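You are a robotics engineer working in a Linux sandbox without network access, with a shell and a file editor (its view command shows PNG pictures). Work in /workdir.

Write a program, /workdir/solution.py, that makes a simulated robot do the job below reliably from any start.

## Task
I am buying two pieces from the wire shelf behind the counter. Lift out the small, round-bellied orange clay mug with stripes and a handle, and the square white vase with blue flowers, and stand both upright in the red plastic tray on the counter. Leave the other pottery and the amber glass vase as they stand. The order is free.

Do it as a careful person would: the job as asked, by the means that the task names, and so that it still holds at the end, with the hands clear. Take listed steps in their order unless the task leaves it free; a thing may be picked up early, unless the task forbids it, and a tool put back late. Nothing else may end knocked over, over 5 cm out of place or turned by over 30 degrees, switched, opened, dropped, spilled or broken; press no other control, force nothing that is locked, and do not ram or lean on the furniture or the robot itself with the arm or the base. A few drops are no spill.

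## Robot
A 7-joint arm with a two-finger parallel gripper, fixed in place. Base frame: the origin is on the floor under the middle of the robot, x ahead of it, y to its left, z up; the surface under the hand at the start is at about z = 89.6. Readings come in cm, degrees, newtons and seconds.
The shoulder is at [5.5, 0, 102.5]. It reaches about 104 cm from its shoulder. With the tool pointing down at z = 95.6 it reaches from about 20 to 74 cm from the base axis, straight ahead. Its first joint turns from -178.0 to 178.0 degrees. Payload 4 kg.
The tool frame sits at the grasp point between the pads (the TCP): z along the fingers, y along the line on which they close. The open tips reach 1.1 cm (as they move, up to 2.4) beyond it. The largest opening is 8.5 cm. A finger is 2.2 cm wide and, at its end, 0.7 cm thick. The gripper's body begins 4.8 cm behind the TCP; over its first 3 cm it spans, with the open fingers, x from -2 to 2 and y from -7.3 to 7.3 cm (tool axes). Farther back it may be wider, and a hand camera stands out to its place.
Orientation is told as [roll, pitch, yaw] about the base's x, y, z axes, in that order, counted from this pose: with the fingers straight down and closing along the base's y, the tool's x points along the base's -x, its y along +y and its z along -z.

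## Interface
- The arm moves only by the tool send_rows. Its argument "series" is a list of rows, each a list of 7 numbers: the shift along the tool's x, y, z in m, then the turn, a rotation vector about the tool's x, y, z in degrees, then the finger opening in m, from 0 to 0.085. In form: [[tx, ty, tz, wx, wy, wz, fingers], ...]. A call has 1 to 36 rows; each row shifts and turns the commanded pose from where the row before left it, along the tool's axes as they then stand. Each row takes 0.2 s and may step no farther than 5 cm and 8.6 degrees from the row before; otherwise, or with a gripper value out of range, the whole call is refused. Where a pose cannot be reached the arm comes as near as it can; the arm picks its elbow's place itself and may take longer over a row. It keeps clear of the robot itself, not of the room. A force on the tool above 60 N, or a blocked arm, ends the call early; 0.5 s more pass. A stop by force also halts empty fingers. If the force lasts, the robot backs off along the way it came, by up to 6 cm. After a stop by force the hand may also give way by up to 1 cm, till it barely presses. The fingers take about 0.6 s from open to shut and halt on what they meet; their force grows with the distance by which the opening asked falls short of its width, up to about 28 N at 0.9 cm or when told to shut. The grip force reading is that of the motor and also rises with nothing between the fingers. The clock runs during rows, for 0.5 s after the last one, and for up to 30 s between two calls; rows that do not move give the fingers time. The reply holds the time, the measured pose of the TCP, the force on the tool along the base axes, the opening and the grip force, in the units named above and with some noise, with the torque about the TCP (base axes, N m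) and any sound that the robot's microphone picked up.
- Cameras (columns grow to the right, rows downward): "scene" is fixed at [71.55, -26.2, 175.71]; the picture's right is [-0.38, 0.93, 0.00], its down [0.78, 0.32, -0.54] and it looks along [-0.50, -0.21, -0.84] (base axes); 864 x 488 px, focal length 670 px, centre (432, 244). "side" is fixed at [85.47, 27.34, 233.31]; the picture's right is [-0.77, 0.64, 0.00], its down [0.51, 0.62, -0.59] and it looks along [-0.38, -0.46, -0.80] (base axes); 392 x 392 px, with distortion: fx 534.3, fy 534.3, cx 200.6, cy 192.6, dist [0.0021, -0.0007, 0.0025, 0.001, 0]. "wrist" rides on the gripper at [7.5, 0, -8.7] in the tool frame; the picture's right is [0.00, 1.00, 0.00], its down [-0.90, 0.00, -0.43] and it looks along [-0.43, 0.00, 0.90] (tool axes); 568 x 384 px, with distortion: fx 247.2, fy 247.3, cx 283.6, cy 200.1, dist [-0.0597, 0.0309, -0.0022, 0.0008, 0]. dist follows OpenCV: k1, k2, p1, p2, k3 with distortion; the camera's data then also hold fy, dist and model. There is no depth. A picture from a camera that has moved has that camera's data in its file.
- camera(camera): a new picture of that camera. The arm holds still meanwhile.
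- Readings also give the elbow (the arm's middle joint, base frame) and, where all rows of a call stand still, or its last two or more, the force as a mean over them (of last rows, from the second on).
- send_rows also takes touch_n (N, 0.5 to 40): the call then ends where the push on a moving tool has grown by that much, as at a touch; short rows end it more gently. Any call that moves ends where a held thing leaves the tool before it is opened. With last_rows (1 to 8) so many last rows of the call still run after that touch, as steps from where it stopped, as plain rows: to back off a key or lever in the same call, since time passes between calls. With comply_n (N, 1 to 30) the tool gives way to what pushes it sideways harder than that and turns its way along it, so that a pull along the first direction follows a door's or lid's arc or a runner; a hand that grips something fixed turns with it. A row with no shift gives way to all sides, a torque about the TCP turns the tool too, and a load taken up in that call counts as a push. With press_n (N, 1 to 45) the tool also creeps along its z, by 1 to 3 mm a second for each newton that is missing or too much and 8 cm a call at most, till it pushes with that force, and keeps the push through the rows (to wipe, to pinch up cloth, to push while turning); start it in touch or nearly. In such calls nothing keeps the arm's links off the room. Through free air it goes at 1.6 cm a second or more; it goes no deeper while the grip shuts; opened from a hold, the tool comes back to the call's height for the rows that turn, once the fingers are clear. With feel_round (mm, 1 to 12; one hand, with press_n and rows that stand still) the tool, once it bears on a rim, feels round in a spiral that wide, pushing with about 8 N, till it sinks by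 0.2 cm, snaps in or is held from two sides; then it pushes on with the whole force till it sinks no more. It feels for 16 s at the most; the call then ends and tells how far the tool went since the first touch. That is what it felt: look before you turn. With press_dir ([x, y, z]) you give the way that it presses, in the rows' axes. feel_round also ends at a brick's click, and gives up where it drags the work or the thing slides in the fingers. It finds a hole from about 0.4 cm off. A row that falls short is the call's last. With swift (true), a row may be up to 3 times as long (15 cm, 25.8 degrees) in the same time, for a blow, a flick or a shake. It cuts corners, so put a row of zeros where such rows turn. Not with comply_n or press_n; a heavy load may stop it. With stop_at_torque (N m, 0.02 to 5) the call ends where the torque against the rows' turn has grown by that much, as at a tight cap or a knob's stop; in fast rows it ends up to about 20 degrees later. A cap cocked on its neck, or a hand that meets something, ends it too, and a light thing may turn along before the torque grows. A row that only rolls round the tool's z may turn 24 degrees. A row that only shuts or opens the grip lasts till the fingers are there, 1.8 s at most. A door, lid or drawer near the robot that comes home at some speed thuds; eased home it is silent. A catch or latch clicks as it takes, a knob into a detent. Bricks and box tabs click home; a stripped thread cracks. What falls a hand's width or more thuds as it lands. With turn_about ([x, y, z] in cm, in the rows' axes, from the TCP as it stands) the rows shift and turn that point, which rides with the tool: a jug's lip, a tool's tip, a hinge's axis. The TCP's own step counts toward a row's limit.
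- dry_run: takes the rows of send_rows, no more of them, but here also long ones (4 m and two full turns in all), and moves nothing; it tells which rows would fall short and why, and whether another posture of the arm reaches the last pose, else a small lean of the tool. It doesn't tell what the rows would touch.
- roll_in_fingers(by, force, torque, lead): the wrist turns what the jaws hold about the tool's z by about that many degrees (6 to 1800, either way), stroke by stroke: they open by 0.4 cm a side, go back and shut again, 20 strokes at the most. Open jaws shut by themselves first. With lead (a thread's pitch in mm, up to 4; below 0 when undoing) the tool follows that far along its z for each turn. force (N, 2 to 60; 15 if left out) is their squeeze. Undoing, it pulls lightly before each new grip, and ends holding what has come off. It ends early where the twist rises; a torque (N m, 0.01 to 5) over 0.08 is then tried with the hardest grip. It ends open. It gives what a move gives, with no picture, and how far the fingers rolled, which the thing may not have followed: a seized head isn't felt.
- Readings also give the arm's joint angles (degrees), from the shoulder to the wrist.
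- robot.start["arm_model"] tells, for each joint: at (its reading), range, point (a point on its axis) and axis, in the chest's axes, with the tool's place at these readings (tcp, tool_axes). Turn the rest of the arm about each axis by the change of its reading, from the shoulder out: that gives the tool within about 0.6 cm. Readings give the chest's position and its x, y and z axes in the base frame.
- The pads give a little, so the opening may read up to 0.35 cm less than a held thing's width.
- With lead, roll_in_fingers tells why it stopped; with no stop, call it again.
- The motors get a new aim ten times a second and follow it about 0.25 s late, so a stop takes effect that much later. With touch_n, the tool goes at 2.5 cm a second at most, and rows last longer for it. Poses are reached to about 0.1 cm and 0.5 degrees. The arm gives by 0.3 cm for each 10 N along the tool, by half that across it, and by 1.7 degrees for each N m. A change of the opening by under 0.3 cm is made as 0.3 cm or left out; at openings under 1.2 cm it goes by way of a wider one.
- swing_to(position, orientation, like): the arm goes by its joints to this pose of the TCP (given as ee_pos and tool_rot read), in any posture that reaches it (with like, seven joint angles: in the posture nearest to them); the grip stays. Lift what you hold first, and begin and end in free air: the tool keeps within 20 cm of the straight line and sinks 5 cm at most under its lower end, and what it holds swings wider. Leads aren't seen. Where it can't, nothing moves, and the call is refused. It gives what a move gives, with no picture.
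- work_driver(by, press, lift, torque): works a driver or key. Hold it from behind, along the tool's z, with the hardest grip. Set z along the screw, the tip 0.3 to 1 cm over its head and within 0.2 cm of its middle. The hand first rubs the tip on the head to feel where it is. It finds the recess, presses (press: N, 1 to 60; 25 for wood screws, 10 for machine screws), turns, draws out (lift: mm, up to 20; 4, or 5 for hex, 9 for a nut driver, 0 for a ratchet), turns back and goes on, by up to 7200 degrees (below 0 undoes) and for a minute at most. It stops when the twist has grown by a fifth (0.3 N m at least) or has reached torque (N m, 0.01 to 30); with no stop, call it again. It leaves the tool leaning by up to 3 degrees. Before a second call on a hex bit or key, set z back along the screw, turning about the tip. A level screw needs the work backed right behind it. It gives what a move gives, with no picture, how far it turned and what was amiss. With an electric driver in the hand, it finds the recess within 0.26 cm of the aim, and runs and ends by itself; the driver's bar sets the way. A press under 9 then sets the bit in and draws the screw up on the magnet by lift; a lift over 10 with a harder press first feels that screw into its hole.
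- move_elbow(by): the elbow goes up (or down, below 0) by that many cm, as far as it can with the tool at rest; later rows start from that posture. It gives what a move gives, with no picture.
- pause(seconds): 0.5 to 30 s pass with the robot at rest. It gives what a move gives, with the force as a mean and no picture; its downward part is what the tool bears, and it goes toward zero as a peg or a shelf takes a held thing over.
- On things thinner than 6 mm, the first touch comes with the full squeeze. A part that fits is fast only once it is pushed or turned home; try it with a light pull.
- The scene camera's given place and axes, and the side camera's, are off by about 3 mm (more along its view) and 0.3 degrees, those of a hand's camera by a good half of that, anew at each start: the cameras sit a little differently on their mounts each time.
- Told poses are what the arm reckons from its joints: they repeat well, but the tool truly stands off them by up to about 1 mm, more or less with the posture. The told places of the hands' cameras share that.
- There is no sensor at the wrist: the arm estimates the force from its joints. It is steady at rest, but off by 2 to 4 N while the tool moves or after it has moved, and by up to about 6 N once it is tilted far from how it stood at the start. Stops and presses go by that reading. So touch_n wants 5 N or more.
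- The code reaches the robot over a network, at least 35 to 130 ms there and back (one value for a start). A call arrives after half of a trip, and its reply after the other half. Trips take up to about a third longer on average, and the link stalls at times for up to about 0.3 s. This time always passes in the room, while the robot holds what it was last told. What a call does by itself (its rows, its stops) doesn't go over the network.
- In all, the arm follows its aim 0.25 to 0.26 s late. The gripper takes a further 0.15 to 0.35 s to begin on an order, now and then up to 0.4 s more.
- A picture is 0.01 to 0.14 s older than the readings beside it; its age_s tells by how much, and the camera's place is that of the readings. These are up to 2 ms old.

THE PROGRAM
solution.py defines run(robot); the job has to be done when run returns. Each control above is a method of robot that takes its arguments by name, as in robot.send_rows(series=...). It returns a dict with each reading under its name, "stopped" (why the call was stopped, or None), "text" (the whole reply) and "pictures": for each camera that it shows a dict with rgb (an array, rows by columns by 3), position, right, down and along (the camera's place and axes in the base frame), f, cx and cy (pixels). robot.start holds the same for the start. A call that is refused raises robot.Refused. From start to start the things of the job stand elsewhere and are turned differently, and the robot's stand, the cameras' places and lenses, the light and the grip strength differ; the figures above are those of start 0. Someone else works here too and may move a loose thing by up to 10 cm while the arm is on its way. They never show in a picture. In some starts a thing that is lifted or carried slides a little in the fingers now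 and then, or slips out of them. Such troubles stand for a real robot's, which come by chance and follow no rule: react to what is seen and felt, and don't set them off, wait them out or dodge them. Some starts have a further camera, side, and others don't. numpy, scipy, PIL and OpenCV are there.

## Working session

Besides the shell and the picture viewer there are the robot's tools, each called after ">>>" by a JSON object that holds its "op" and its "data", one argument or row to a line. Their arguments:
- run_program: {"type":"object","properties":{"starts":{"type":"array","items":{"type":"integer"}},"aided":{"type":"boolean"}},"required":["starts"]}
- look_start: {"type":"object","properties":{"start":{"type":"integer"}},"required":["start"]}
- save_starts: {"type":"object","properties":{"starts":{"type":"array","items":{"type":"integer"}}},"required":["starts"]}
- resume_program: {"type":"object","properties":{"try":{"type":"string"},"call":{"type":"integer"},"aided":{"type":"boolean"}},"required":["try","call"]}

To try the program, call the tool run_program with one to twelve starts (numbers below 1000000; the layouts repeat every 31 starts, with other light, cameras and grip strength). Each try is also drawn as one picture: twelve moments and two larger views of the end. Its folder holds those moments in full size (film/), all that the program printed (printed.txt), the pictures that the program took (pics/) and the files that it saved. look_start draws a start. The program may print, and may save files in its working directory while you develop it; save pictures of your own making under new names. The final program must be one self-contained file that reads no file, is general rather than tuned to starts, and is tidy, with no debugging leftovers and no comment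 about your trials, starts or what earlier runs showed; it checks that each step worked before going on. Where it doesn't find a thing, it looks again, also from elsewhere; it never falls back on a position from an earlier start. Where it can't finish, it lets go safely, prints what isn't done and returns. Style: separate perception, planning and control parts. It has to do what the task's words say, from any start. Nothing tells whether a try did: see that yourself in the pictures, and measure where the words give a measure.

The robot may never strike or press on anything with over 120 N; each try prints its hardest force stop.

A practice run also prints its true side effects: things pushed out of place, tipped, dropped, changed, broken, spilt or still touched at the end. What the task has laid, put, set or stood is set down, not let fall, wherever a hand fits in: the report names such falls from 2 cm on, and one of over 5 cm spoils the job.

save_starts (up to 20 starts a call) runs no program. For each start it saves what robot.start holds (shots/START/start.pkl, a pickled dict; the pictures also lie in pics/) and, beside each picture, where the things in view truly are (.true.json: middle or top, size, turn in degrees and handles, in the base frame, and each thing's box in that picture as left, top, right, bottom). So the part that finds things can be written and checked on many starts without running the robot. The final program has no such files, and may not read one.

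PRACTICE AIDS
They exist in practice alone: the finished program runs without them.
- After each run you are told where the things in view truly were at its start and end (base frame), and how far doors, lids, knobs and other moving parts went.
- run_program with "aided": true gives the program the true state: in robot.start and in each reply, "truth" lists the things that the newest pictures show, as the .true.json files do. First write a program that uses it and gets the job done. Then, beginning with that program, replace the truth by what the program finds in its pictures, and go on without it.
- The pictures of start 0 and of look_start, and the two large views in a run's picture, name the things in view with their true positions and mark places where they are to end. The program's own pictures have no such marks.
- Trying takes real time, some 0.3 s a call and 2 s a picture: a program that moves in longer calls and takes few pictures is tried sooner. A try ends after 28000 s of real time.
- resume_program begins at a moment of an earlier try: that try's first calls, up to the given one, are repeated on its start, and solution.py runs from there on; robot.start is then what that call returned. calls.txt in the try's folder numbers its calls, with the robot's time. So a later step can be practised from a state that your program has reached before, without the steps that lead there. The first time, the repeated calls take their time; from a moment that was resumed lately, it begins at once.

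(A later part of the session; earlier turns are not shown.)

View /workdir/dev/v/a.png

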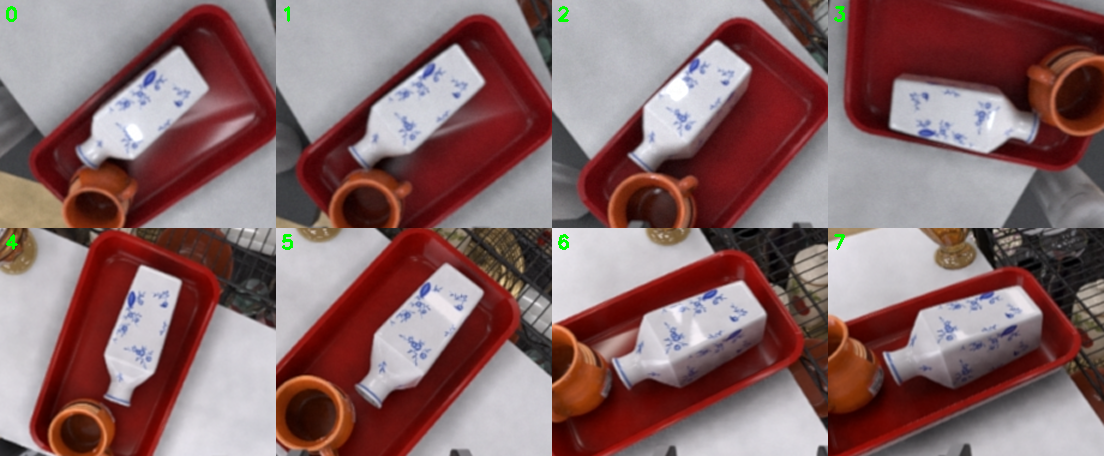

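```bash
cd /workdir && wc -l dev/parts/*.py && cat dev/parts/00_head.py dev/parts/50_plan.py
```

```text
  107 dev/parts/00_head.py
  252 dev/parts/10_view.py
  105 dev/parts/20_map.py
  334 dev/parts/30_pieces.py
   76 dev/parts/40_arm.py
  122 dev/parts/45_space.py
  155 dev/parts/50_plan.py
   98 dev/parts/60_hand.py
  281 dev/parts/70_job.py
 1530 total
"""Stand the striped clay mug and the square flowered vase upright in the red tray.

Lengths are in cm and angles in degrees. All work is done in the counter frame: x runs along the
counter's far edge, y from that edge into the shelf, and z up from the counter top.
A tool pose is (x, y, z, heading, tilt). The fingers always close along a level line; at tilt 0
they point straight down, and a positive tilt swings them up towards the heading.
"""
from dataclasses import dataclass, replace
from functools import cached_property
from itertools import islice

import cv2
import numpy as np
from scipy import ndimage
from scipy.spatial.distance import cdist
from scipy.spatial.transform import Rotation


# ======================================================================================
# Geometry
# ======================================================================================

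UP = np.array([0.0, 0.0, 1.0])
TOOL_DOWN = np.diag([-1.0, 1.0, -1.0])


def wrap(angle):
    return (angle + 180) % 360 - 180


def unit(angle):
    return np.stack([np.cos(np.radians(angle)), np.sin(np.radians(angle))], -1)


def bearing(vector):
    return np.degrees(np.arctan2(vector[..., 1], vector[..., 0]))


def norm(vector):
    return np.linalg.norm(vector, axis=-1)


def ramp(value, zero, one):
    return np.clip((value - zero) / (one - zero), 0, 1)


def lattice(*axes):
    return np.stack(np.meshgrid(*axes, indexing="ij"), -1).astype(float)


def box_distance(sideways, upwards):
    outside = np.hypot(np.maximum(sideways, 0), np.maximum(upwards, 0))
    return outside + np.minimum(np.maximum(sideways, upwards), 0)


def tool_axes(poses):
    """The tool's x, y and z axes, as columns."""
    (ch, sh), (ct, st) = (np.moveaxis(unit(poses[..., k]), -1, 0) for k in (3, 4))
    columns = ([ch * ct, sh * ct, st], [sh, -ch, 0 * ch], [ch * st, sh * st, -ct])
    return np.stack([np.stack(column, -1) for column in columns], -1)


def to_tool(pose, points):
    return (points - pose[:3]) @ tool_axes(pose)


def from_tool(poses, points):
    return poses[..., None, :3] + points @ np.swapaxes(tool_axes(poses), -1, -2)


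def backed(poses, distance):
    return np.concatenate([poses[..., :3] - distance * tool_axes(poses)[..., 2], poses[..., 3:]], -1)


def raised(poses, height):
    return poses + np.multiply.outer(height, [0, 0, 1, 0, 0])


def maximise(score, seeds, spread, rounds=10, brood=120, shrink=0.05):
    """Evolution search from the seeds; score rates a whole stack of candidates at once."""
    rng = np.random.default_rng(0)
    best = np.array(seeds, float)
    scores = score(best)
    for scale in np.geomspace(1, shrink, rounds):
        shape = (brood, *best.shape[1:])
        change = rng.normal(size=shape) * (rng.random(shape) < 0.7) * spread * scale
        new = best[rng.integers(len(best), size=brood)] + change
        best, scores = np.concatenate([best, new]), np.concatenate([scores, score(new)])
        keep = np.argsort(-scores)[:max(4, brood // 25)]
        best, scores = best[keep], scores[keep]
    return best[0], float(scores[0])


class Frame:
    """A level frame, given by its yaw and its origin in the robot's base frame."""

    def __init__(self, yaw=0.0, origin=(0, 0, 0)):
        self.yaw, self.origin = yaw, np.array(origin, float)
        self.axes = Rotation.from_euler("z", yaw, degrees=True).as_matrix()

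    def inward(self, point):
        return (np.asarray(point) - self.origin) @ self.axes

    def outward(self, point):
        return self.axes @ point + self.origin


# ======================================================================================
# Planning: grips and carries
# ======================================================================================

STANDOFF = 6.0
LOW_LIFT = 2.3
RIM_CLEARANCE = 1.1
PIVOT_LAG = 12.0  # by how much friction keeps a piece from hanging plumb in the fingers


@dataclass
class Hold:
    """A place on a piece's axis where the fingers can take it."""
    height: float
    depth: float    # how far the TCP goes beyond that place
    width: float
    opening: float  # of the fingers, as they come and go
    slant: float    # the greatest angle between the tool and the piece's axis
    skew: float     # how far the piece may lean towards a finger


HOLDS = {MUG: Hold(height=8.0, depth=0.6, width=7.5, opening=8.5, slant=105, skew=20),
         VASE: Hold(height=16.55, depth=-0.2, width=3.55, opening=6.0, slant=120, skew=12)}


@dataclass
class Load:
    """A piece in the fingers: its surface points and its spheres, in the tool frame."""
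    kind: Kind
    middle: np.ndarray
    points: np.ndarray
    spheres: np.ndarray

    @classmethod
    def of(cls, piece, pose):
        return cls(piece.kind, to_tool(pose, piece.middle), to_tool(pose, piece.points),
                   np.c_[to_tool(pose, piece.spheres[:, :3]), piece.spheres[:, 3]])

    def after(self, slide):
        middle, points, centres = (slid(points, slide[None])[0]
                                   for points in (self.middle[None], self.points, self.spheres[:, :3]))
        return Load(self.kind, middle[0], points, np.c_[centres, self.spheres[:, 3]])

    def hang(self, pose):
        """How far the load reaches below the TCP."""
        return pose[2] - from_tool(pose, self.points)[:, 2].min()

    def centres(self, poses):
        return from_tool(poses, self.spheres[:, :3])


def grips(arm, space, piece, failed):
    """Distinct tool poses for gripping a piece, the best first; those like the failed ones come late."""
    hold, way = HOLDS[piece.kind], bearing(piece.middle - arm.shoulder)
    turns = lattice(wrap(bearing(piece.axes[:, 2]) + np.arange(0, 360, 5) - way), np.arange(-45, 66, 5))
    poses = np.pad(turns.reshape(-1, 2) + (way, 0), ((0, 0), (3, 0)))
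    axes = tool_axes(poses)
    axis = piece.axes[:, 2] @ axes
    slant = np.degrees(np.arctan2(axis[:, 0], -axis[:, 2]))
    offset = np.c_[-0.5 * axes[:, 2, 0], 0 * slant, hold.depth - 0.5 * np.abs(axis[:, 0])]
    poses[:, :3] = piece.placed([hold.height * UP]) + (axes @ offset[..., None])[..., 0]
    stages = np.array([poses, backed(poses, STANDOFF / 2), backed(poses, STANDOFF), raised(poses, LOW_LIFT)])
    gaps = clearances(arm, space, stages, hold.opening).min(0)
    skew = np.degrees(np.arcsin(np.abs(axis[:, 1]).clip(0, 1))) / hold.skew
    cost = risk(gaps) + (poses[:, 4] / 45) ** 2 + 2 * skew ** 2 + ((poses[:, 3] - way) / 120) ** 2
    if piece.kind is MUG:
        handle_to_side = np.degrees(np.arcsin(np.abs(axes[..., 1] @ piece.axes[:, 0]).clip(0, 1)))
        cost += np.exp((handle_to_side - 42) / 4)
    for pose in failed:
        cost *= 1 + 3 * (norm(poses[:, 3:] - pose[3:]) < 18)
    left = (skew <= 1) & (np.abs(slant) <= hold.slant)
    while left.any():
        best = np.where(left, cost, np.inf).argmin()
        yield poses[best], gaps[best].min()
        left &= (norm(poses[:, 3:] - poses[best, 3:]) > 14) & (cost < 20 * cost[best] + 20)


def righting(piece, pose):
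    """The path along which a fallen piece swings upright in the fingers, and the piece as it then hangs."""
    if not piece.lean:
        return pose[None], piece
    height, share = HOLDS[piece.kind].height, np.linspace(0, 1, 12)[:, None]
    held, foot = piece.placed([height * UP, 2 * UP])
    arc = foot + Rotation.from_rotvec(-share * np.r_[piece.stance[4:6], 0], degrees=True).apply(held - foot)
    arc += share * (height * piece.scale + LOW_LIFT - arc[-1, 2]) * UP
    path = pose + np.pad(arc - held, ((0, 0), (0, 2)))
    lean = np.degrees(np.arctan2(piece.axes[:2, 2] @ unit(pose[3]), piece.axes[2, 2]))
    upright = Piece.standing(piece.kind, foot, piece.stance[3], piece.scale).shifted(LOW_LIFT * UP)
    return np.vstack([path, path[-1] + [0, 0, 0, 0, np.clip(lean, -PIVOT_LAG, PIVOT_LAG)]]), upright


def placing(arm, space, tray, load, pose):
    """The tool pose that stands the load in the tray: the mug at the near end, the vase at the far one."""
    ends = sorted(tray.ends(8.2), key=lambda end: norm(end - arm.shoulder[:2]), reverse=load.kind is VASE)
    share, turn = lattice(np.linspace(0, 1, 7), np.arange(-135, 136, 5)).reshape(-1, 2).T
    spots = ends[0] + np.outer(share, ends[1] - ends[0])
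    poses = np.c_[spots, 0 * turn, bearing(spots - arm.shoulder[:2]) + turn, 0 * turn + pose[4]]
    poses[:, :2] -= (tool_axes(poses) @ load.middle)[:, :2]
    poses[:, 2] = TRAY_FLOOR + load.hang(pose)
    gaps = clearances(arm, space, poses, HOLDS[load.kind].opening, load.spheres)
    for stage in (backed(poses, STANDOFF), raised(poses, tray.height + RIM_CLEARANCE)):
        gaps[:, :3] = np.minimum(gaps[:, :3], clearances(arm, space, stage, HOLDS[load.kind].opening))
    return poses[(risk(gaps) + 8 * np.sqrt(share) + ((poses[:, 3] - pose[3]) / 120) ** 2).argmin()]


def wall_gap(tray, load, poses):
    return (tray.wall_distance(load.centres(poses)) - load.spheres[:, 3]).min(-1)


def footing(tray, load, poses):
    """How far the load is from the tray's rim and from the slot between counter and shelf."""
    middle = from_tool(poses, load.middle[None])[..., 0, :]
    return np.minimum(wall_gap(tray, load, poses), np.abs(middle[..., 1] - SHELF_SETBACK / 2) - 5)


def carry_route(arm, space, tray, load, pose):
    """A path that takes the load to just above its place, low all the way but for the tray's rim."""
    def lifted(poses):
        lift = np.interp(wall_gap(tray, load, poses), (1, 3), (tray.height + RIM_CLEARANCE, LOW_LIFT))
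        return raised(poses, lift + hang - poses[..., 2])

    def room(poses):
        gaps = clearances(arm, space, lifted(poses), HOLDS[load.kind].width, load.spheres)
        return np.concatenate([gaps, 2.7 + np.maximum(footing(tray, load, poses), 0)[..., None]], -1)

    hang = load.hang(pose)
    path, gap = route(pose, placing(arm, space, tray, load, pose), room, np.array([12, 12, 0, 20, 0]))
    return lifted(path), gap


def free_route(arm, space, start, goal, opening):
    """A path for the empty hand: straight, if that leaves ample room."""
    def room(poses):
        return clearances(arm, space, poses, opening) * [1, 0.7, 0.7]

    path = densify([start, goal])
    gaps = room(path)
    if (gaps.min(0) > np.minimum(gaps[[0, -1]].min(0) - 0.2, (1, 2.5, 2.5))).all():
        return path, gaps.min()
    return route(start, goal, room, np.array([10, 10, 6, 20, 10]))


def choose_grip(arm, space, tray, piece, failed):
    """The tool pose from which the piece gets to the tray best, and the least room on the way."""
    options = []
    for pose, gap in islice(grips(arm, space, piece, failed), 5):
        path, upright = righting(piece, pose)
        gap = min(gap, clearances(arm, space, path, HOLDS[piece.kind].width).min(),
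                  carry_route(arm, space, tray, Load.of(upright, path[-1]), path[-1])[1])
        options.append((pose, gap - 0.15 * len(options)))
        if gap > 0.8:
            break
    return max(options, key=lambda option: option[1], default=(None, -np.inf))
```

```bash
cd /workdir && cat dev/parts/70_job.py
```

```text
# ======================================================================================
# Control: the job
# ======================================================================================

UNDER_SHOULDER = (5.5, 0, 89.6)
REST = np.array([0.0, -11, 30, 90, 20])
COUNTER_SWEEP = dict(xs=(19, 12, 1, -5, -18), y=-11, z=29, tilt=18)
FRONT_SWEEP = dict(xs=(-40, -35, -28, -23, -16, -11, -4, 1, 8, 13, 20), y=-6, z=27, tilt=50)
SHELF_SWEEP = dict(xs=(20, 16, 10, 6, 0, -4, -10, -14, -20, -24), y=11, z=28, tilt=52)
SEARCH_SWEEPS = [dict(xs=(-36, -22, -8, 6, 20), y=y, z=31, tilt=tilt) for y, tilt in ((-17, 15), (-2, 35), (14, 55))]
UNSEEN_HEIGHT = 20.0
LEAST_ROOM = -1.0
MOST_TRIES = 8
OTHER = {MUG: VASE, VASE: MUG}


class Job:
    def __init__(self, robot):
        self.hand = Hand(robot, Frame(0, UNDER_SHOULDER))
        self.tray, self.pieces = None, {MUG: None, VASE: None}
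        self.heights, self.columns = np.where(GROUND[..., 1] > SHELF_SETBACK, HEADROOM, UNSEEN_HEIGHT), []
        self.failed_grips, self.set_down = {MUG: [], VASE: []}, {MUG: True, VASE: True}

    # ---- Getting about

    def space(self, without=None):
        """The free space between the fixtures and the pieces, but for one that is being handled."""
        columns = [column for kind, piece in self.pieces.items() if piece and kind is not without
                   for column in piece.columns]
        return Space(self.heights, self.columns + columns, self.tray)

    def travel(self, goal, space):
        """Takes the empty hand to a pose: in short swings through free air, slowly near things."""
        hand = self.hand
        path, gap = free_route(hand.arm, space, hand.pose, goal, hand.opening)
        gaps = clearances(hand.arm, space, path, hand.opening)[:, 1:].min(-1)
        if gaps.min() < min(LEAST_ROOM, gaps[0] - 0.5):
            raise Setback("there is no free way for the hand")
        for leg in np.array_split(np.arange(len(path)), len(path) // 15 + 1):
            roomy = gaps[leg].min() > 3
            if not (hand.swing(path[leg[-1]]) if roomy else hand.move(path[leg], gaps[leg].clip(1, 4) / 2)):
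                raise Setback("the arm was held up")

    def sweep(self, stations):
        """Wrist pictures from those of the tool poses that can be reached, begun at the nearer end."""
        hand, space, pictures, stations = self.hand, self.space(), [], list(stations)
        efforts = [norm((station - hand.pose) * EFFORT) for station in stations]
        for station in stations if efforts[:1] <= efforts[-1:] else stations[::-1]:
            try:
                self.travel(station, space)
                pictures.append(hand.picture())
            except Setback as setback:
                print(f"Leaving out a viewpoint: {setback}.")
        if not pictures:
            raise Setback("no viewpoint can be reached")
        return pictures

    def scan(self, plan):
        return self.sweep(viewpoints_along(self.hand.arm, self.space(), **plan))

    def views(self, pictures):
        return [self.hand.view(picture) for picture in pictures]

    # ---- Finding things

    def find_bearings(self):
        """Finds the counter, looking again from higher up if need be, and moves out over it."""
        hand = self.hand
        pictures = hand.robot.start["pictures"]
        for height in (26, 32, None):
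            frame, strength = find_counter([hand.view(pictures[c], c) for c in hand.palettes], hand.frame)
            if strength > 0.04:
                break
            if height is None:
                raise Setback("the counter's edge is not to be seen")
            hand.move([raised(hand.pose, height - hand.pose[2])], 1.5)
            pictures = {camera: hand.picture(camera) for camera in hand.palettes}
        hand.use_frame(frame)
        hand.palettes["scene"] = find_palette([hand.view(pictures["scene"], "scene")])
        x, y, z, *turn = hand.pose
        hand.move([np.r_[x, y, max(z + 1, 25), turn]], 1)
        clear = np.r_[np.clip(x, -20, 20), -14, 28, turn]
        if not (hand.move([clear], 1.5) or hand.swing(clear, hand.state["joint angles"])):
            raise Setback("the arm was held up")

    def survey(self):
        """Looks over counter and shelf, maps what stands there and finds the tray and the pieces."""
        hand = self.hand
        self.find_bearings()
        counter, front = self.scan(COUNTER_SWEEP), self.scan(FRONT_SWEEP)
        hand.palettes["wrist"] = find_palette(self.views(counter))
        hand.use_frame(refine_counter(self.views(counter + front), hand.frame))
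        counter, front = self.views(counter), self.views(front)
        self.tray = find_tray(counter) or find_tray(self.views(self.scan({**COUNTER_SWEEP, "z": 38})))
        if not self.tray:
            raise Setback("the red tray is not to be seen")

        votes = stereo_votes(front)
        self.heights = height_map(votes)
        self.columns = [(*post, POST_RADIUS + 0.3, 99) for post in find_posts(counter + front, self.heights)]
        glass = find_standing(GLASS, counter + front, GROUND[..., 1] < 15, self.tray)
        if glass:
            self.columns += glass.columns
        shelf = self.views(self.scan(SHELF_SWEEP))
        self.heights = erased(height_map(votes + stereo_votes(shelf)), self.tray.distance(GROUND),
                              self.tray.height + 3)
        for kind in self.pieces:
            piece = (find_standing(kind, counter + front + shelf, self.within_reach, self.tray)
                     or find_piece(kind, self.look_everywhere(), self.within_reach, self.tray))
            if piece:
                self.heights = erased(self.heights, piece.distance(GROUND), piece.points[:, 2].max())
            self.pieces[kind] = piece

    @property
    def within_reach(self):
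        return norm(GROUND - self.hand.arm.shoulder) < 105

    def look_at(self, point):
        return self.views(self.sweep(viewpoints_round(self.hand.arm, self.space(), point)))

    def look_everywhere(self):
        return self.views([picture for plan in SEARCH_SWEEPS for picture in self.scan(plan)])

    def review(self, kind, with_neighbour=True):
        """Looks afresh how a piece is: first where it should be, then everywhere."""
        last, other = self.pieces[kind], self.pieces[OTHER[kind]]
        views = self.look_at(last.middle)
        self.tray = follow_tray(self.tray, views)
        piece = find_piece(kind, views, last.distance(GROUND) < 18, self.tray, last.scale)
        if not piece or piece.lean or last.distance(piece.middle) > 8:
            piece = piece or find_piece(kind, self.look_everywhere(), self.within_reach, self.tray, last.scale)
            self.pieces[kind] = last = piece or last
            views += self.look_at(last.middle)
            piece = find_piece(kind, views, last.distance(GROUND) < 5, self.tray, last.scale) or piece
        self.pieces[kind] = piece
        if not piece:
            self.columns += last.columns
        if with_neighbour and other and last.distance(other.middle) < 18 and not stays(other, views):
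            self.review(other.kind, with_neighbour=False)

    def delivered(self, kind):
        piece = self.pieces[kind]
        return bool(piece) and piece.lean < 5 and self.tray.distance(piece.middle) < -4.5

    # ---- Moving a piece

    def reach(self, kind, pose):
        """Puts the open fingers round a piece, checking on the way that it is still there."""
        hand = self.hand
        for distance in (STANDOFF / 2, 0, None):
            piece = self.pieces[kind]
            shift, match = sighted_shift(piece, hand.look())
            if match < 0.6 * piece.match:
                raise Setback("it is no longer where it was")
            if distance is None:
                break
            self.pieces[kind], pose = piece.shifted(shift), pose + np.r_[shift, 0, 0]
            path = [backed(pose, distance + STANDOFF / 2), backed(pose, distance)]
            if not hand.move(path, 0.5, touch_n=8):
                self.failed_grips[kind].append(pose)
                raise Setback("the fingers touched something")

    def check_hold(self, kind):
        self.set_down[kind] = self.hand.holding
        if not self.hand.holding:
            raise Setback("it slipped out of the fingers")

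    def feel_load(self, load, snapshot):
        """The load as it now lies in the fingers, and whether it still sits well."""
        hand, piece = self.hand, self.pieces[load.kind]
        middle = from_tool(hand.pose, load.middle[None])[0]
        self.pieces[load.kind] = Piece.standing(load.kind, middle, piece.stance[3], piece.scale)
        self.check_hold(load.kind)
        slide, match = snapshot.slide(hand.look(), hand.pose)
        if match < 0.25:
            slide = np.r_[-1.5 * tool_axes(hand.pose)[2, ::2], 0]
        now = load.after(slide)
        return now, now.hang(hand.pose) - load.hang(hand.pose) < 1.0

    def carry(self, load, snapshot):
        """Takes the load over its place in the tray, or only to firm ground if it works loose."""
        hand, space, now = self.hand, self.space(without=load.kind), load
        for _ in range(3):
            path, gap = carry_route(hand.arm, space, self.tray, load, hand.pose)
            if gap < LEAST_ROOM - 0.5:
                return
            gaps = clearances(hand.arm, space, path, hand.width, load.spheres)[:, 1:].min(-1)
            legs = np.array_split(np.arange(1, len(path)), len(path) // 12 + 1)
            for leg, steps in [([0], 0.6)] + [(leg, gaps[leg].clip(1, 3) * 0.6) for leg in legs]:
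                arrived = hand.move(raised(path[leg], now.hang(path[0]) - load.hang(path[0])), steps)
                now, sits_well = self.feel_load(load, snapshot)
                if not arrived or not sits_well and footing(self.tray, now, hand.pose) > 0.5:
                    return
            planned, self.tray = self.tray, follow_tray(self.tray, [hand.look(), hand.look("scene")])
            if self.tray is planned:
                return

    def lower(self, load, snapshot):
        """Brings the load down till what is under it takes its weight."""
        hand = self.hand
        for force in (5, 8, 11):
            now, _ = self.feel_load(load, snapshot)
            floor = self.tray.floor(self.pieces[load.kind].middle)
            rest = raised(hand.pose, floor + now.hang(hand.pose) - hand.pose[2])
            hand.move([raised(rest, min(1, hand.pose[2] - rest[2])), raised(rest, -1.2)], (0.5, 0.12), touch_n=force)
            if hand.pose[2] < rest[2] + 0.6:
                return
            hand.move([raised(hand.pose, 0.2)], 0.2)

    def transfer(self, kind, pose):
        """One go at moving a piece; whatever happens, it ends with the fingers open and drawn back."""
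        hand, hold = self.hand, HOLDS[kind]
        hand.set_fingers(hold.opening)
        self.travel(backed(pose, STANDOFF), self.space())
        try:
            self.reach(kind, pose)
            piece = self.pieces[kind]
            if not hand.grip(hold.width * piece.scale):
                self.failed_grips[kind].append(pose)
                raise Setback("the fingers did not get hold of it")
            if piece.lean:
                path, piece = righting(piece, hand.pose)
                hand.move(path, 0.8)
                self.check_hold(kind)
            load, snapshot = Load.of(piece, hand.pose), Snapshot(piece, hand.look(), hand.pose)
            self.tray = follow_tray(self.tray, [hand.look("scene")])
            try:
                self.carry(load, snapshot)
            finally:
                if hand.holding:
                    self.lower(load, snapshot)
        finally:
            hand.set_fingers(hold.opening)
            if norm(hand.pose[:3] - backed(pose, STANDOFF)[:3]) > 1:
                self.draw_back(kind)

    def draw_back(self, kind):
        """Draws the open fingers back off a piece, as far as there is room."""
        hand = self.hand
        path = np.linspace(hand.pose, backed(hand.pose, STANDOFF), 7)
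        gaps = clearances(hand.arm, self.space(without=kind), path, hand.opening)[:, 1:].min(-1)
        hand.move(path[np.minimum.accumulate(gaps) > min(gaps[0] - 0.3, 0)], 0.8)

    def needs_moving(self, kind):
        """A piece in the tray must have been set down there, and must leave room for the other one."""
        piece, other = self.pieces[kind], OTHER[kind]
        if not (self.delivered(kind) and self.set_down[kind]):
            return bool(piece)
        return not self.delivered(other) and norm((piece.middle - self.tray.middle)[:2]) < 4.5

    def work(self):
        tries, order = {MUG: 0, VASE: 0}, [MUG, VASE]
        while waiting := [kind for kind in order if self.needs_moving(kind) and tries[kind] < MOST_TRIES]:
            kind = waiting[0]
            tries[kind] += 1
            pose, gap = choose_grip(self.hand.arm, self.space(without=kind), self.tray,
                                    self.pieces[kind], self.failed_grips[kind])
            try:
                if gap < LEAST_ROOM:
                    tries[kind] += 2
                    order.sort(key=lambda other: other is kind)
                    raise Setback("there is no room to take it")
                self.transfer(kind, pose)
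            except Setback as setback:
                print(f"The {kind.name}: {setback}. Looking again.")
            self.review(kind)


def run(robot):
    job = Job(robot)
    try:
        job.survey()
        job.work()
        job.travel(REST, job.space())
    except Setback as setback:
        print(f"Stopping: {setback}.")
    for kind in job.pieces:
        if job.delivered(kind):
            print(f"The {kind.name} stands in the tray.")
        else:
            print(f"Not done: the {kind.name} is not seen standing in the tray.")
```

```bash
cd /workdir && cat dev/parts/30_pieces.py
```

```text
# ======================================================================================
# Perception: the pieces
# ======================================================================================

def lathe(profile):
    """Rings of points for a profile of (height, radius, power); power 2 is round, more is square."""
    height, radius, power = np.array(profile, float).T[..., None]
    around = unit(np.arange(0, 360, 7.5))
    reach = radius / (np.abs(around) ** power[..., None]).sum(-1) ** (1 / power)
    return np.dstack([reach[..., None] * around, np.broadcast_to(height, reach.shape)])


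def handle(line, thickness):
    """Balls of points along a line of (radius, height)."""
    ball = lathe([(np.sin(a), np.cos(a), 2) for a in np.linspace(-1.5, 1.5, 7)])[:, ::4]
    return np.array([ball.reshape(-1, 3) * thickness / 2 + (r, 0, z) for r, z in line])


@dataclass(eq=False)
class Kind:
    """A kind of piece at its usual size, standing on the origin with any handle towards x."""
    name: str
    colour: str    # the layer of a View that shows it
    period: float  # the spin after which it looks the same
    sure: float    # the merit of a fit from which on it counts as found
    parts: list    # its surface
    spheres: list  # its bulk, as (x, y, z, radius)

    @cached_property
    def points(self):
        return np.concatenate([np.linspace(part[:-1], part[1:], 5).reshape(-1, 3) for part in self.parts])

    @cached_property
    def height(self):
        return self.points[:, 2].max()


MUG = Kind("striped mug", "orange", 360, 0.3,
           [lathe([(0, 2.8, 2), (1.2, 4.05, 2), (2.3, 4.35, 2), (3.2, 4.28, 2), (4.2, 4.05, 2),
                   (5.2, 3.68, 2), (6.8, 3.25, 2), (7.7, 3.5, 2), (8.2, 3.85, 2), (8.4, 3.7, 2)]),
            handle([(3.4, 6.9), (4.5, 6.9), (5.25, 6.1), (5.4, 4.9), (4.85, 3.7), (4.2, 3.0)], 1.2)],
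           [(0, 0, 3, 4.35), (0, 0, 7, 3.9), (4.9, 0, 5, 1.1)])
VASE = Kind("flowered vase", "white", 90, 0.7,
            [lathe([(0, 2.68, 30), (11.65, 3.31, 30), (14.5, 1.53, 2), (16.2, 1.55, 2), (16.6, 1.9, 2),
                    (16.8, 1.82, 2)])],
            [(0, 0, 7, 3.3), (0, 0, 15, 2)] + [(a * half, b * half, z, 1.7) for a in (-1, 1)
                                               for b in (-1, 1) for half, z in ((1.6, 2), (2, 10.5))])
GLASS = Kind("amber vase", "amber", 1, 0.1,
             [lathe([(0, 2.9, 2), (1.5, 1.2, 2), (3, 2, 2), (6, 4.2, 2), (10, 5.0, 2), (18, 5.4, 2)])],
             [(0, 0, 14, 5.9)])


def attitudes(stances):
    """The axes of pieces whose stances are (x, y, z, spin, lean about x, lean about y, scale)."""
    lean = Rotation.from_rotvec(np.pad(stances[:, 4:6], ((0, 0), (0, 1))), degrees=True)
    return (lean * Rotation.from_rotvec(stances[:, 3:4] * UP, degrees=True)).as_matrix()


def stood(kind, stances, points):
    """Where points of a kind come to lie in each stance; a stance tells the place of the middle."""
    offsets = (points - kind.height / 2 * UP) @ attitudes(stances).swapaxes(1, 2)
    return stances[:, None, :3] + stances[:, None, 6:] * offsets


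@dataclass
class Piece:
    kind: Kind
    stance: np.ndarray
    match: float = 0.0  # of the outline alone
    merit: float = 0.0  # of all that is seen of it

    @classmethod
    def standing(cls, kind, place, spin=0.0, scale=1.0):
        return cls(kind, np.r_[place[:2], scale * kind.height / 2, spin, 0, 0, scale])

    def placed(self, points):
        return stood(self.kind, self.stance[None], np.array(points, float))[0]

    def shifted(self, shift):
        return replace(self, stance=self.stance + np.r_[shift, 0, 0, 0, 0])

    @property
    def middle(self):
        return self.stance[:3]

    @property
    def scale(self):
        return self.stance[6]

    @property
    def lean(self):
        return norm(self.stance[4:6])

    @cached_property
    def axes(self):
        return attitudes(self.stance[None])[0]

    @cached_property
    def points(self):
        return self.placed(self.kind.points)

    @cached_property
    def spheres(self):
        spheres = np.array(self.kind.spheres, float)
        return np.c_[self.placed(spheres[:, :3]), spheres[:, 3] * self.scale]

    @property
    def columns(self):
        top = self.points[:, 2].max() + 0.5
        return [(x, y, radius, min(z + radius + 1, top)) for x, y, z, radius in self.spheres]

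    def distance(self, points):
        """How far points lie from the piece, seen from above."""
        return (norm(points[..., None, :2] - self.spheres[:, :2]) - self.spheres[:, 3]).min(-1)


def outline(piece, view, count=60):
    """Points of the piece's kind on its outline in a view, and their outward normals."""
    eye = (view.position - piece.middle) @ piece.axes / piece.scale
    axes = Rotation.align_vectors([UP], [-eye])[0].as_matrix()
    eye = eye + piece.kind.height / 2 * UP
    seen = (piece.kind.points - eye) @ axes.T
    zoom = 140 / np.abs(seen[:, :2] / seen[:, 2:]).max()
    canvas = np.zeros((300, 300), np.uint8)
    for part in piece.kind.parts:
        part = (part - eye) @ axes.T
        part = np.int32(16 * (part[..., :2] / part[..., 2:] * zoom + 150))
        for slab in np.concatenate([part[:-1], part[1:]], 1):
            cv2.fillConvexPoly(canvas, cv2.convexHull(slab), 1, shift=4)
    line = max(cv2.findContours(canvas, cv2.RETR_EXTERNAL, cv2.CHAIN_APPROX_NONE)[0], key=len)[:, 0]
    picks = np.arange(count) * len(line) // count
    line, along = (ndimage.gaussian_filter1d((line - 150) / zoom, 3, 0, order, mode="wrap")[picks]
                   for order in (0, 1))
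    depth = seen[cdist(line, seen[:, :2] / seen[:, 2:]).argmin(1), 2:]
    normals = np.c_[-along[:, 1], along[:, 0]] / norm(along)[:, None]
    return eye + np.c_[line * depth, depth] @ axes, normals @ axes[:2]


def likeness(kind, stances, views, outlines, margin):
    """For each stance, how well the outlines lie on borders of the kind's colour."""
    total, count = 0.0, 10.0
    for view, (points, normals) in zip(views, outlines):
        both = np.r_[points - margin * normals, points + margin * normals]
        inner, outer = np.split(view.project(stood(kind, stances, both)), 2, axis=1)
        clear = view.read("clear", inner) * view.read("clear", outer)
        own = view.read(kind.colour, inner)
        step = norm(view.read("rgb", inner) - view.read("rgb", outer))
        beyond = view.read(kind.colour, outer)
        step = np.tanh(step / (0.6 - 0.5 * beyond * (kind is VASE)))
        total += (clear * (own - beyond + 2 * step * own)).sum(1) / 3
        count += 0.7 * clear.sum(1) + 0.3 * len(points)
    return total / count


def vase_skin():
    """Points and normals of the vase's flowered faces, of the ring under its lip, and of the lip's top."""
    across, height, way = lattice(np.linspace(-0.85, 0.85, 6), np.arange(0.9, 13.5),
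                                  (0, 90, 180, 270)).reshape(-1, 3).T
    half = np.interp(height, *VASE.parts[0][:, 0, [2, 0]].T)[:, None]
    faces = np.c_[half * (unit(way) + across[:, None] * unit(way + 90)), height]
    slope = unit(32.0 * (height > 11.65))
    around = np.pad(unit(np.arange(0, 360, 20)), ((0, 0), (0, 1)))
    return [(faces, np.c_[slope[:, :1] * unit(way), slope[:, 1]]),
            (1.8 * around + 16.4 * UP, 0.9 * around - 0.35 * UP),
            (np.r_[1.6 * around, 0.8 * around] + 16.75 * UP, UP)]


VASE_SKIN = vase_skin()


def patterning(stances, views):
    """For each stance of the vase, how well the views show its flowers, its blue ring and its dark mouth."""
    def seen(points, normals, layer):
        points, tips = stood(VASE, stances, points), stood(VASE, stances, points + normals)
        sights = np.array([view.position - stances[:, :3] for view in views])[..., None]
        facing = ((tips - points) @ sights)[..., 0] / np.linalg.norm(sights, axis=-2)
        pixels = [view.project(points) for view in views]
        clear, values = (np.array([view.read(name, at) for view, at in zip(views, pixels)])
                         for name in ("clear", layer))
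        return ramp(facing, 0.15, 0.4) * clear, values

    def mean(shown, values):
        return (shown * values).sum((0, 2)) / (shown.sum((0, 2)) + 3 * len(views))

    faces, ring, lip = VASE_SKIN
    shown, marks = seen(*faces, "marks")
    shared = (shown * marks).sum(0) ** 2 - np.square(shown * marks).sum(0)
    possible = (shown * (shown.sum(0) - shown) * (marks ** 2 + 0.05)).sum(0)
    (shown, _), (rim, mouth) = (np.split(part, 2, axis=-1) for part in seen(*lip, "light"))
    return (shared.sum(1) / (possible.sum(1) + 1) + 0.4 * mean(*seen(*ring, "marks"))
            + 0.4 * mean(shown, np.tanh(5 * (rim - mouth))))


def fit(piece, views, margins, freedom, floor, play=0.0):
    """The piece in the nearby stance that matches the views best, resting on the floor but for some play."""
    def settle(stances):
        stances = np.c_[stances[:, :6], np.clip(stances[:, 6], 0.88, 1.14)]
        hover = stood(kind, stances, shell)[..., 2].min(1) - floor
        stances[:, 2] -= hover - hover.clip(-play, play)
        return stances

    def merit(stances):
        stances = settle(stances)
        match = likeness(kind, stances, views, outlines, margin)
        return match + 0.7 * patterning(stances, views) if kind is VASE else match

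    kind = piece.kind
    shell = np.concatenate([part[:, ::6].reshape(-1, 3) for part in kind.parts])
    for margin in margins:
        outlines = [outline(piece, view) for view in views]
        stance, best = maximise(merit, [piece.stance], margin * np.array(freedom), rounds=8, brood=60, shrink=0.1)
        stances = settle(stance[None])
        piece = Piece(kind, stances[0], likeness(kind, stances, views, outlines, margin)[0], best)
    return piece


def best_spin(piece, views):
    def merit(turned):
        outlines = [outline(turned, view) for view in views]
        return likeness(piece.kind, turned.stance[None], views, outlines, 0.4)[0]

    turns = np.outer(np.arange(0, piece.kind.period, 12), np.eye(7)[3])
    return max((Piece(piece.kind, piece.stance + turn) for turn in turns), key=merit)


def likely_places(kind, views, region, height):
    """The ground points over which the views agree best on a lone patch of the kind's colour."""
    levels = np.linspace(0.3, 0.8, 3) * height
    votes = consensus(views, kind.colour, GROUND[:, :, None] + levels[:, None] * UP).mean(-1)
    if kind is VASE:
        votes = votes * consensus(views, "flowered", GROUND + 6 * UP)
    peaks = ndimage.gaussian_filter(votes, 1.5) - 0.8 * ndimage.gaussian_filter(votes, 5)
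    found = (peaks == ndimage.maximum_filter(peaks, 7)) & (votes > 0.1) & region
    return GROUND[found][np.argsort(-peaks[found])[:8]]


def showing(views, point, most=8):
    """A spread of the views in which a point is to be seen."""
    views = [view for view in views if view.read("clear", view.project(point[None, None])) > 0.5]
    return [views[i] for i in np.linspace(0, len(views) - 1, min(most, len(views))).round().astype(int)]


def find_standing(kind, views, region, tray, scale=None):
    """The upright piece of this kind that matches best in a region of the ground, or None."""
    found = []
    for place in likely_places(kind, views, region, kind.height):
        piece = Piece.standing(kind, place, 0, scale or 1)
        near = showing(views, piece.middle)
        if near:
            found.append(fit(piece, near, (1.5, 0.7), [1.5, 1.5, 0, 0, 0, 0, 0], tray.floor(place)))
    piece = max(found, key=lambda piece: piece.merit, default=None)
    near = piece and showing(views, piece.middle)
    if not near:
        return None
    piece = fit(best_spin(piece, near), near, (0.5, 0.2), [1, 1, 0, 15, 0, 0, 0 if scale else 0.05],
                tray.floor(piece.middle))
    return piece if piece.merit > kind.sure else None


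def find_fallen(kind, views, region, scale):
    """The leaning or lying piece of this kind that matches best in a region of the ground, or None."""
    found = []
    for place in likely_places(kind, views, region, 8)[:2]:
        near = showing(views, place + 4 * UP, 5)
        for way, lean in lattice(np.arange(0, 360, 30), (15, 50, 85)).reshape(-1, 2) if near else []:
            piece = Piece(kind, np.r_[place + 4 * UP, way, lean * unit(way + 90), scale])
            found.append((fit(piece, near, (1.5, 0.7), [1.5, 1.5, 1, 0, 6, 6, 0], 0, 0.5), near))
    found = [fit(best_spin(piece, near), near, (0.7, 0.4, 0.25, 0.2), [1, 1, 1, 15, 15, 15, 0], 0, 1.2)
             for piece, near in sorted(found, key=lambda option: -option[0].merit)[:6]]
    return max((piece for piece in found if piece.merit > 1.25 * kind.sure),
               key=lambda piece: piece.merit, default=None)


def find_piece(kind, views, region, tray, scale=None):
    """The piece of this kind, standing or fallen, or None if nothing in the region matches well."""
    standing = find_standing(kind, views, region, tray, scale)
    fallen = find_fallen(kind, views, region, scale or 1)
    if fallen and (not standing or fallen.lean > 6 and fallen.merit > standing.merit + 0.05):
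        return fallen
    return standing


def stays(piece, views):
    """Whether the views bear out that a piece is still as it was."""
    views = showing(views, piece.middle)
    outlines = [outline(piece, view) for view in views]
    return bool(views) and likeness(piece.kind, piece.stance[None], views, outlines, 0.4)[0] > 0.7 * piece.match


def sighted_shift(piece, view):
    """How far a piece is off its supposed place, across the line of sight, and its match there."""
    def merit(shifts):
        stances = piece.stance + np.pad(shifts, ((0, 0), (0, 4)))
        matches = [likeness(piece.kind, stances, [view], outlines, margin) for margin in (0.15, 0.45)]
        return np.mean(matches, axis=0) - (norm(shifts) / 3) ** 2

    outlines, sight = [outline(piece, view)], piece.middle - view.position
    shift, match = maximise(merit, [np.zeros(3)], 0.5)
    return shift - sight * (shift @ sight) / (sight @ sight), match


class Snapshot:
    """How the surface of a piece looks to the wrist camera as the fingers shut on it."""

    def __init__(self, piece, view, pose):
        rings = piece.kind.parts[0]
        walls = [np.linspace(a, b, int(norm(a - b).max() / 0.12) + 1, endpoint=False)
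                 for a, b in zip(rings[:-1], rings[1:])]
        lip = [rings[-1] * [k, k, 1] for k in 1 - np.array([0, 0.12, 0.24]) / rings[-1, 0, 0]]
        points = piece.placed(np.concatenate([*walls, lip]).reshape(-1, 3))
        pixels, depth = view.project(points[None]), norm(points - view.position)
        cells = np.unique(pixels[0] // 14, axis=0, return_inverse=True)[1].ravel()
        shown = (depth < ndimage.minimum(depth, cells, cells) + 1.2) & (view.read("clear", pixels)[0] > 0.99)
        points = points[shown][::1 + shown.sum() // 1200]
        look = view.read("detail", view.project(points[None]))[0]
        self.look = (look - look.mean()) / norm(look - look.mean())
        self.points = to_tool(pose, points)

    def slide(self, view, pose):
        """The piece's shift along the tool's x and z and its turn about y since then, and the match."""
        def merit(slides):
            look = view.read("detail", view.project(from_tool(pose, slid(self.points, slides))))
            look = look - look.mean(1, keepdims=True)
            return look @ self.look / (norm(look) + 1e-6) - (slides[:, 2] / 100) ** 2

        sinking = np.outer(np.arange(0, 3, 0.1), np.r_[-tool_axes(pose)[2, ::2], 0])
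        return maximise(merit, sinking, np.array([0.4, 0.4, 8]), brood=80)


def slid(points, slides):
    turns = Rotation.from_rotvec(slides[:, 2:] * [0, 1, 0], degrees=True).as_matrix()
    return points @ turns.swapaxes(1, 2) + np.insert(slides[:, None, :2], 1, 0, axis=2)
```

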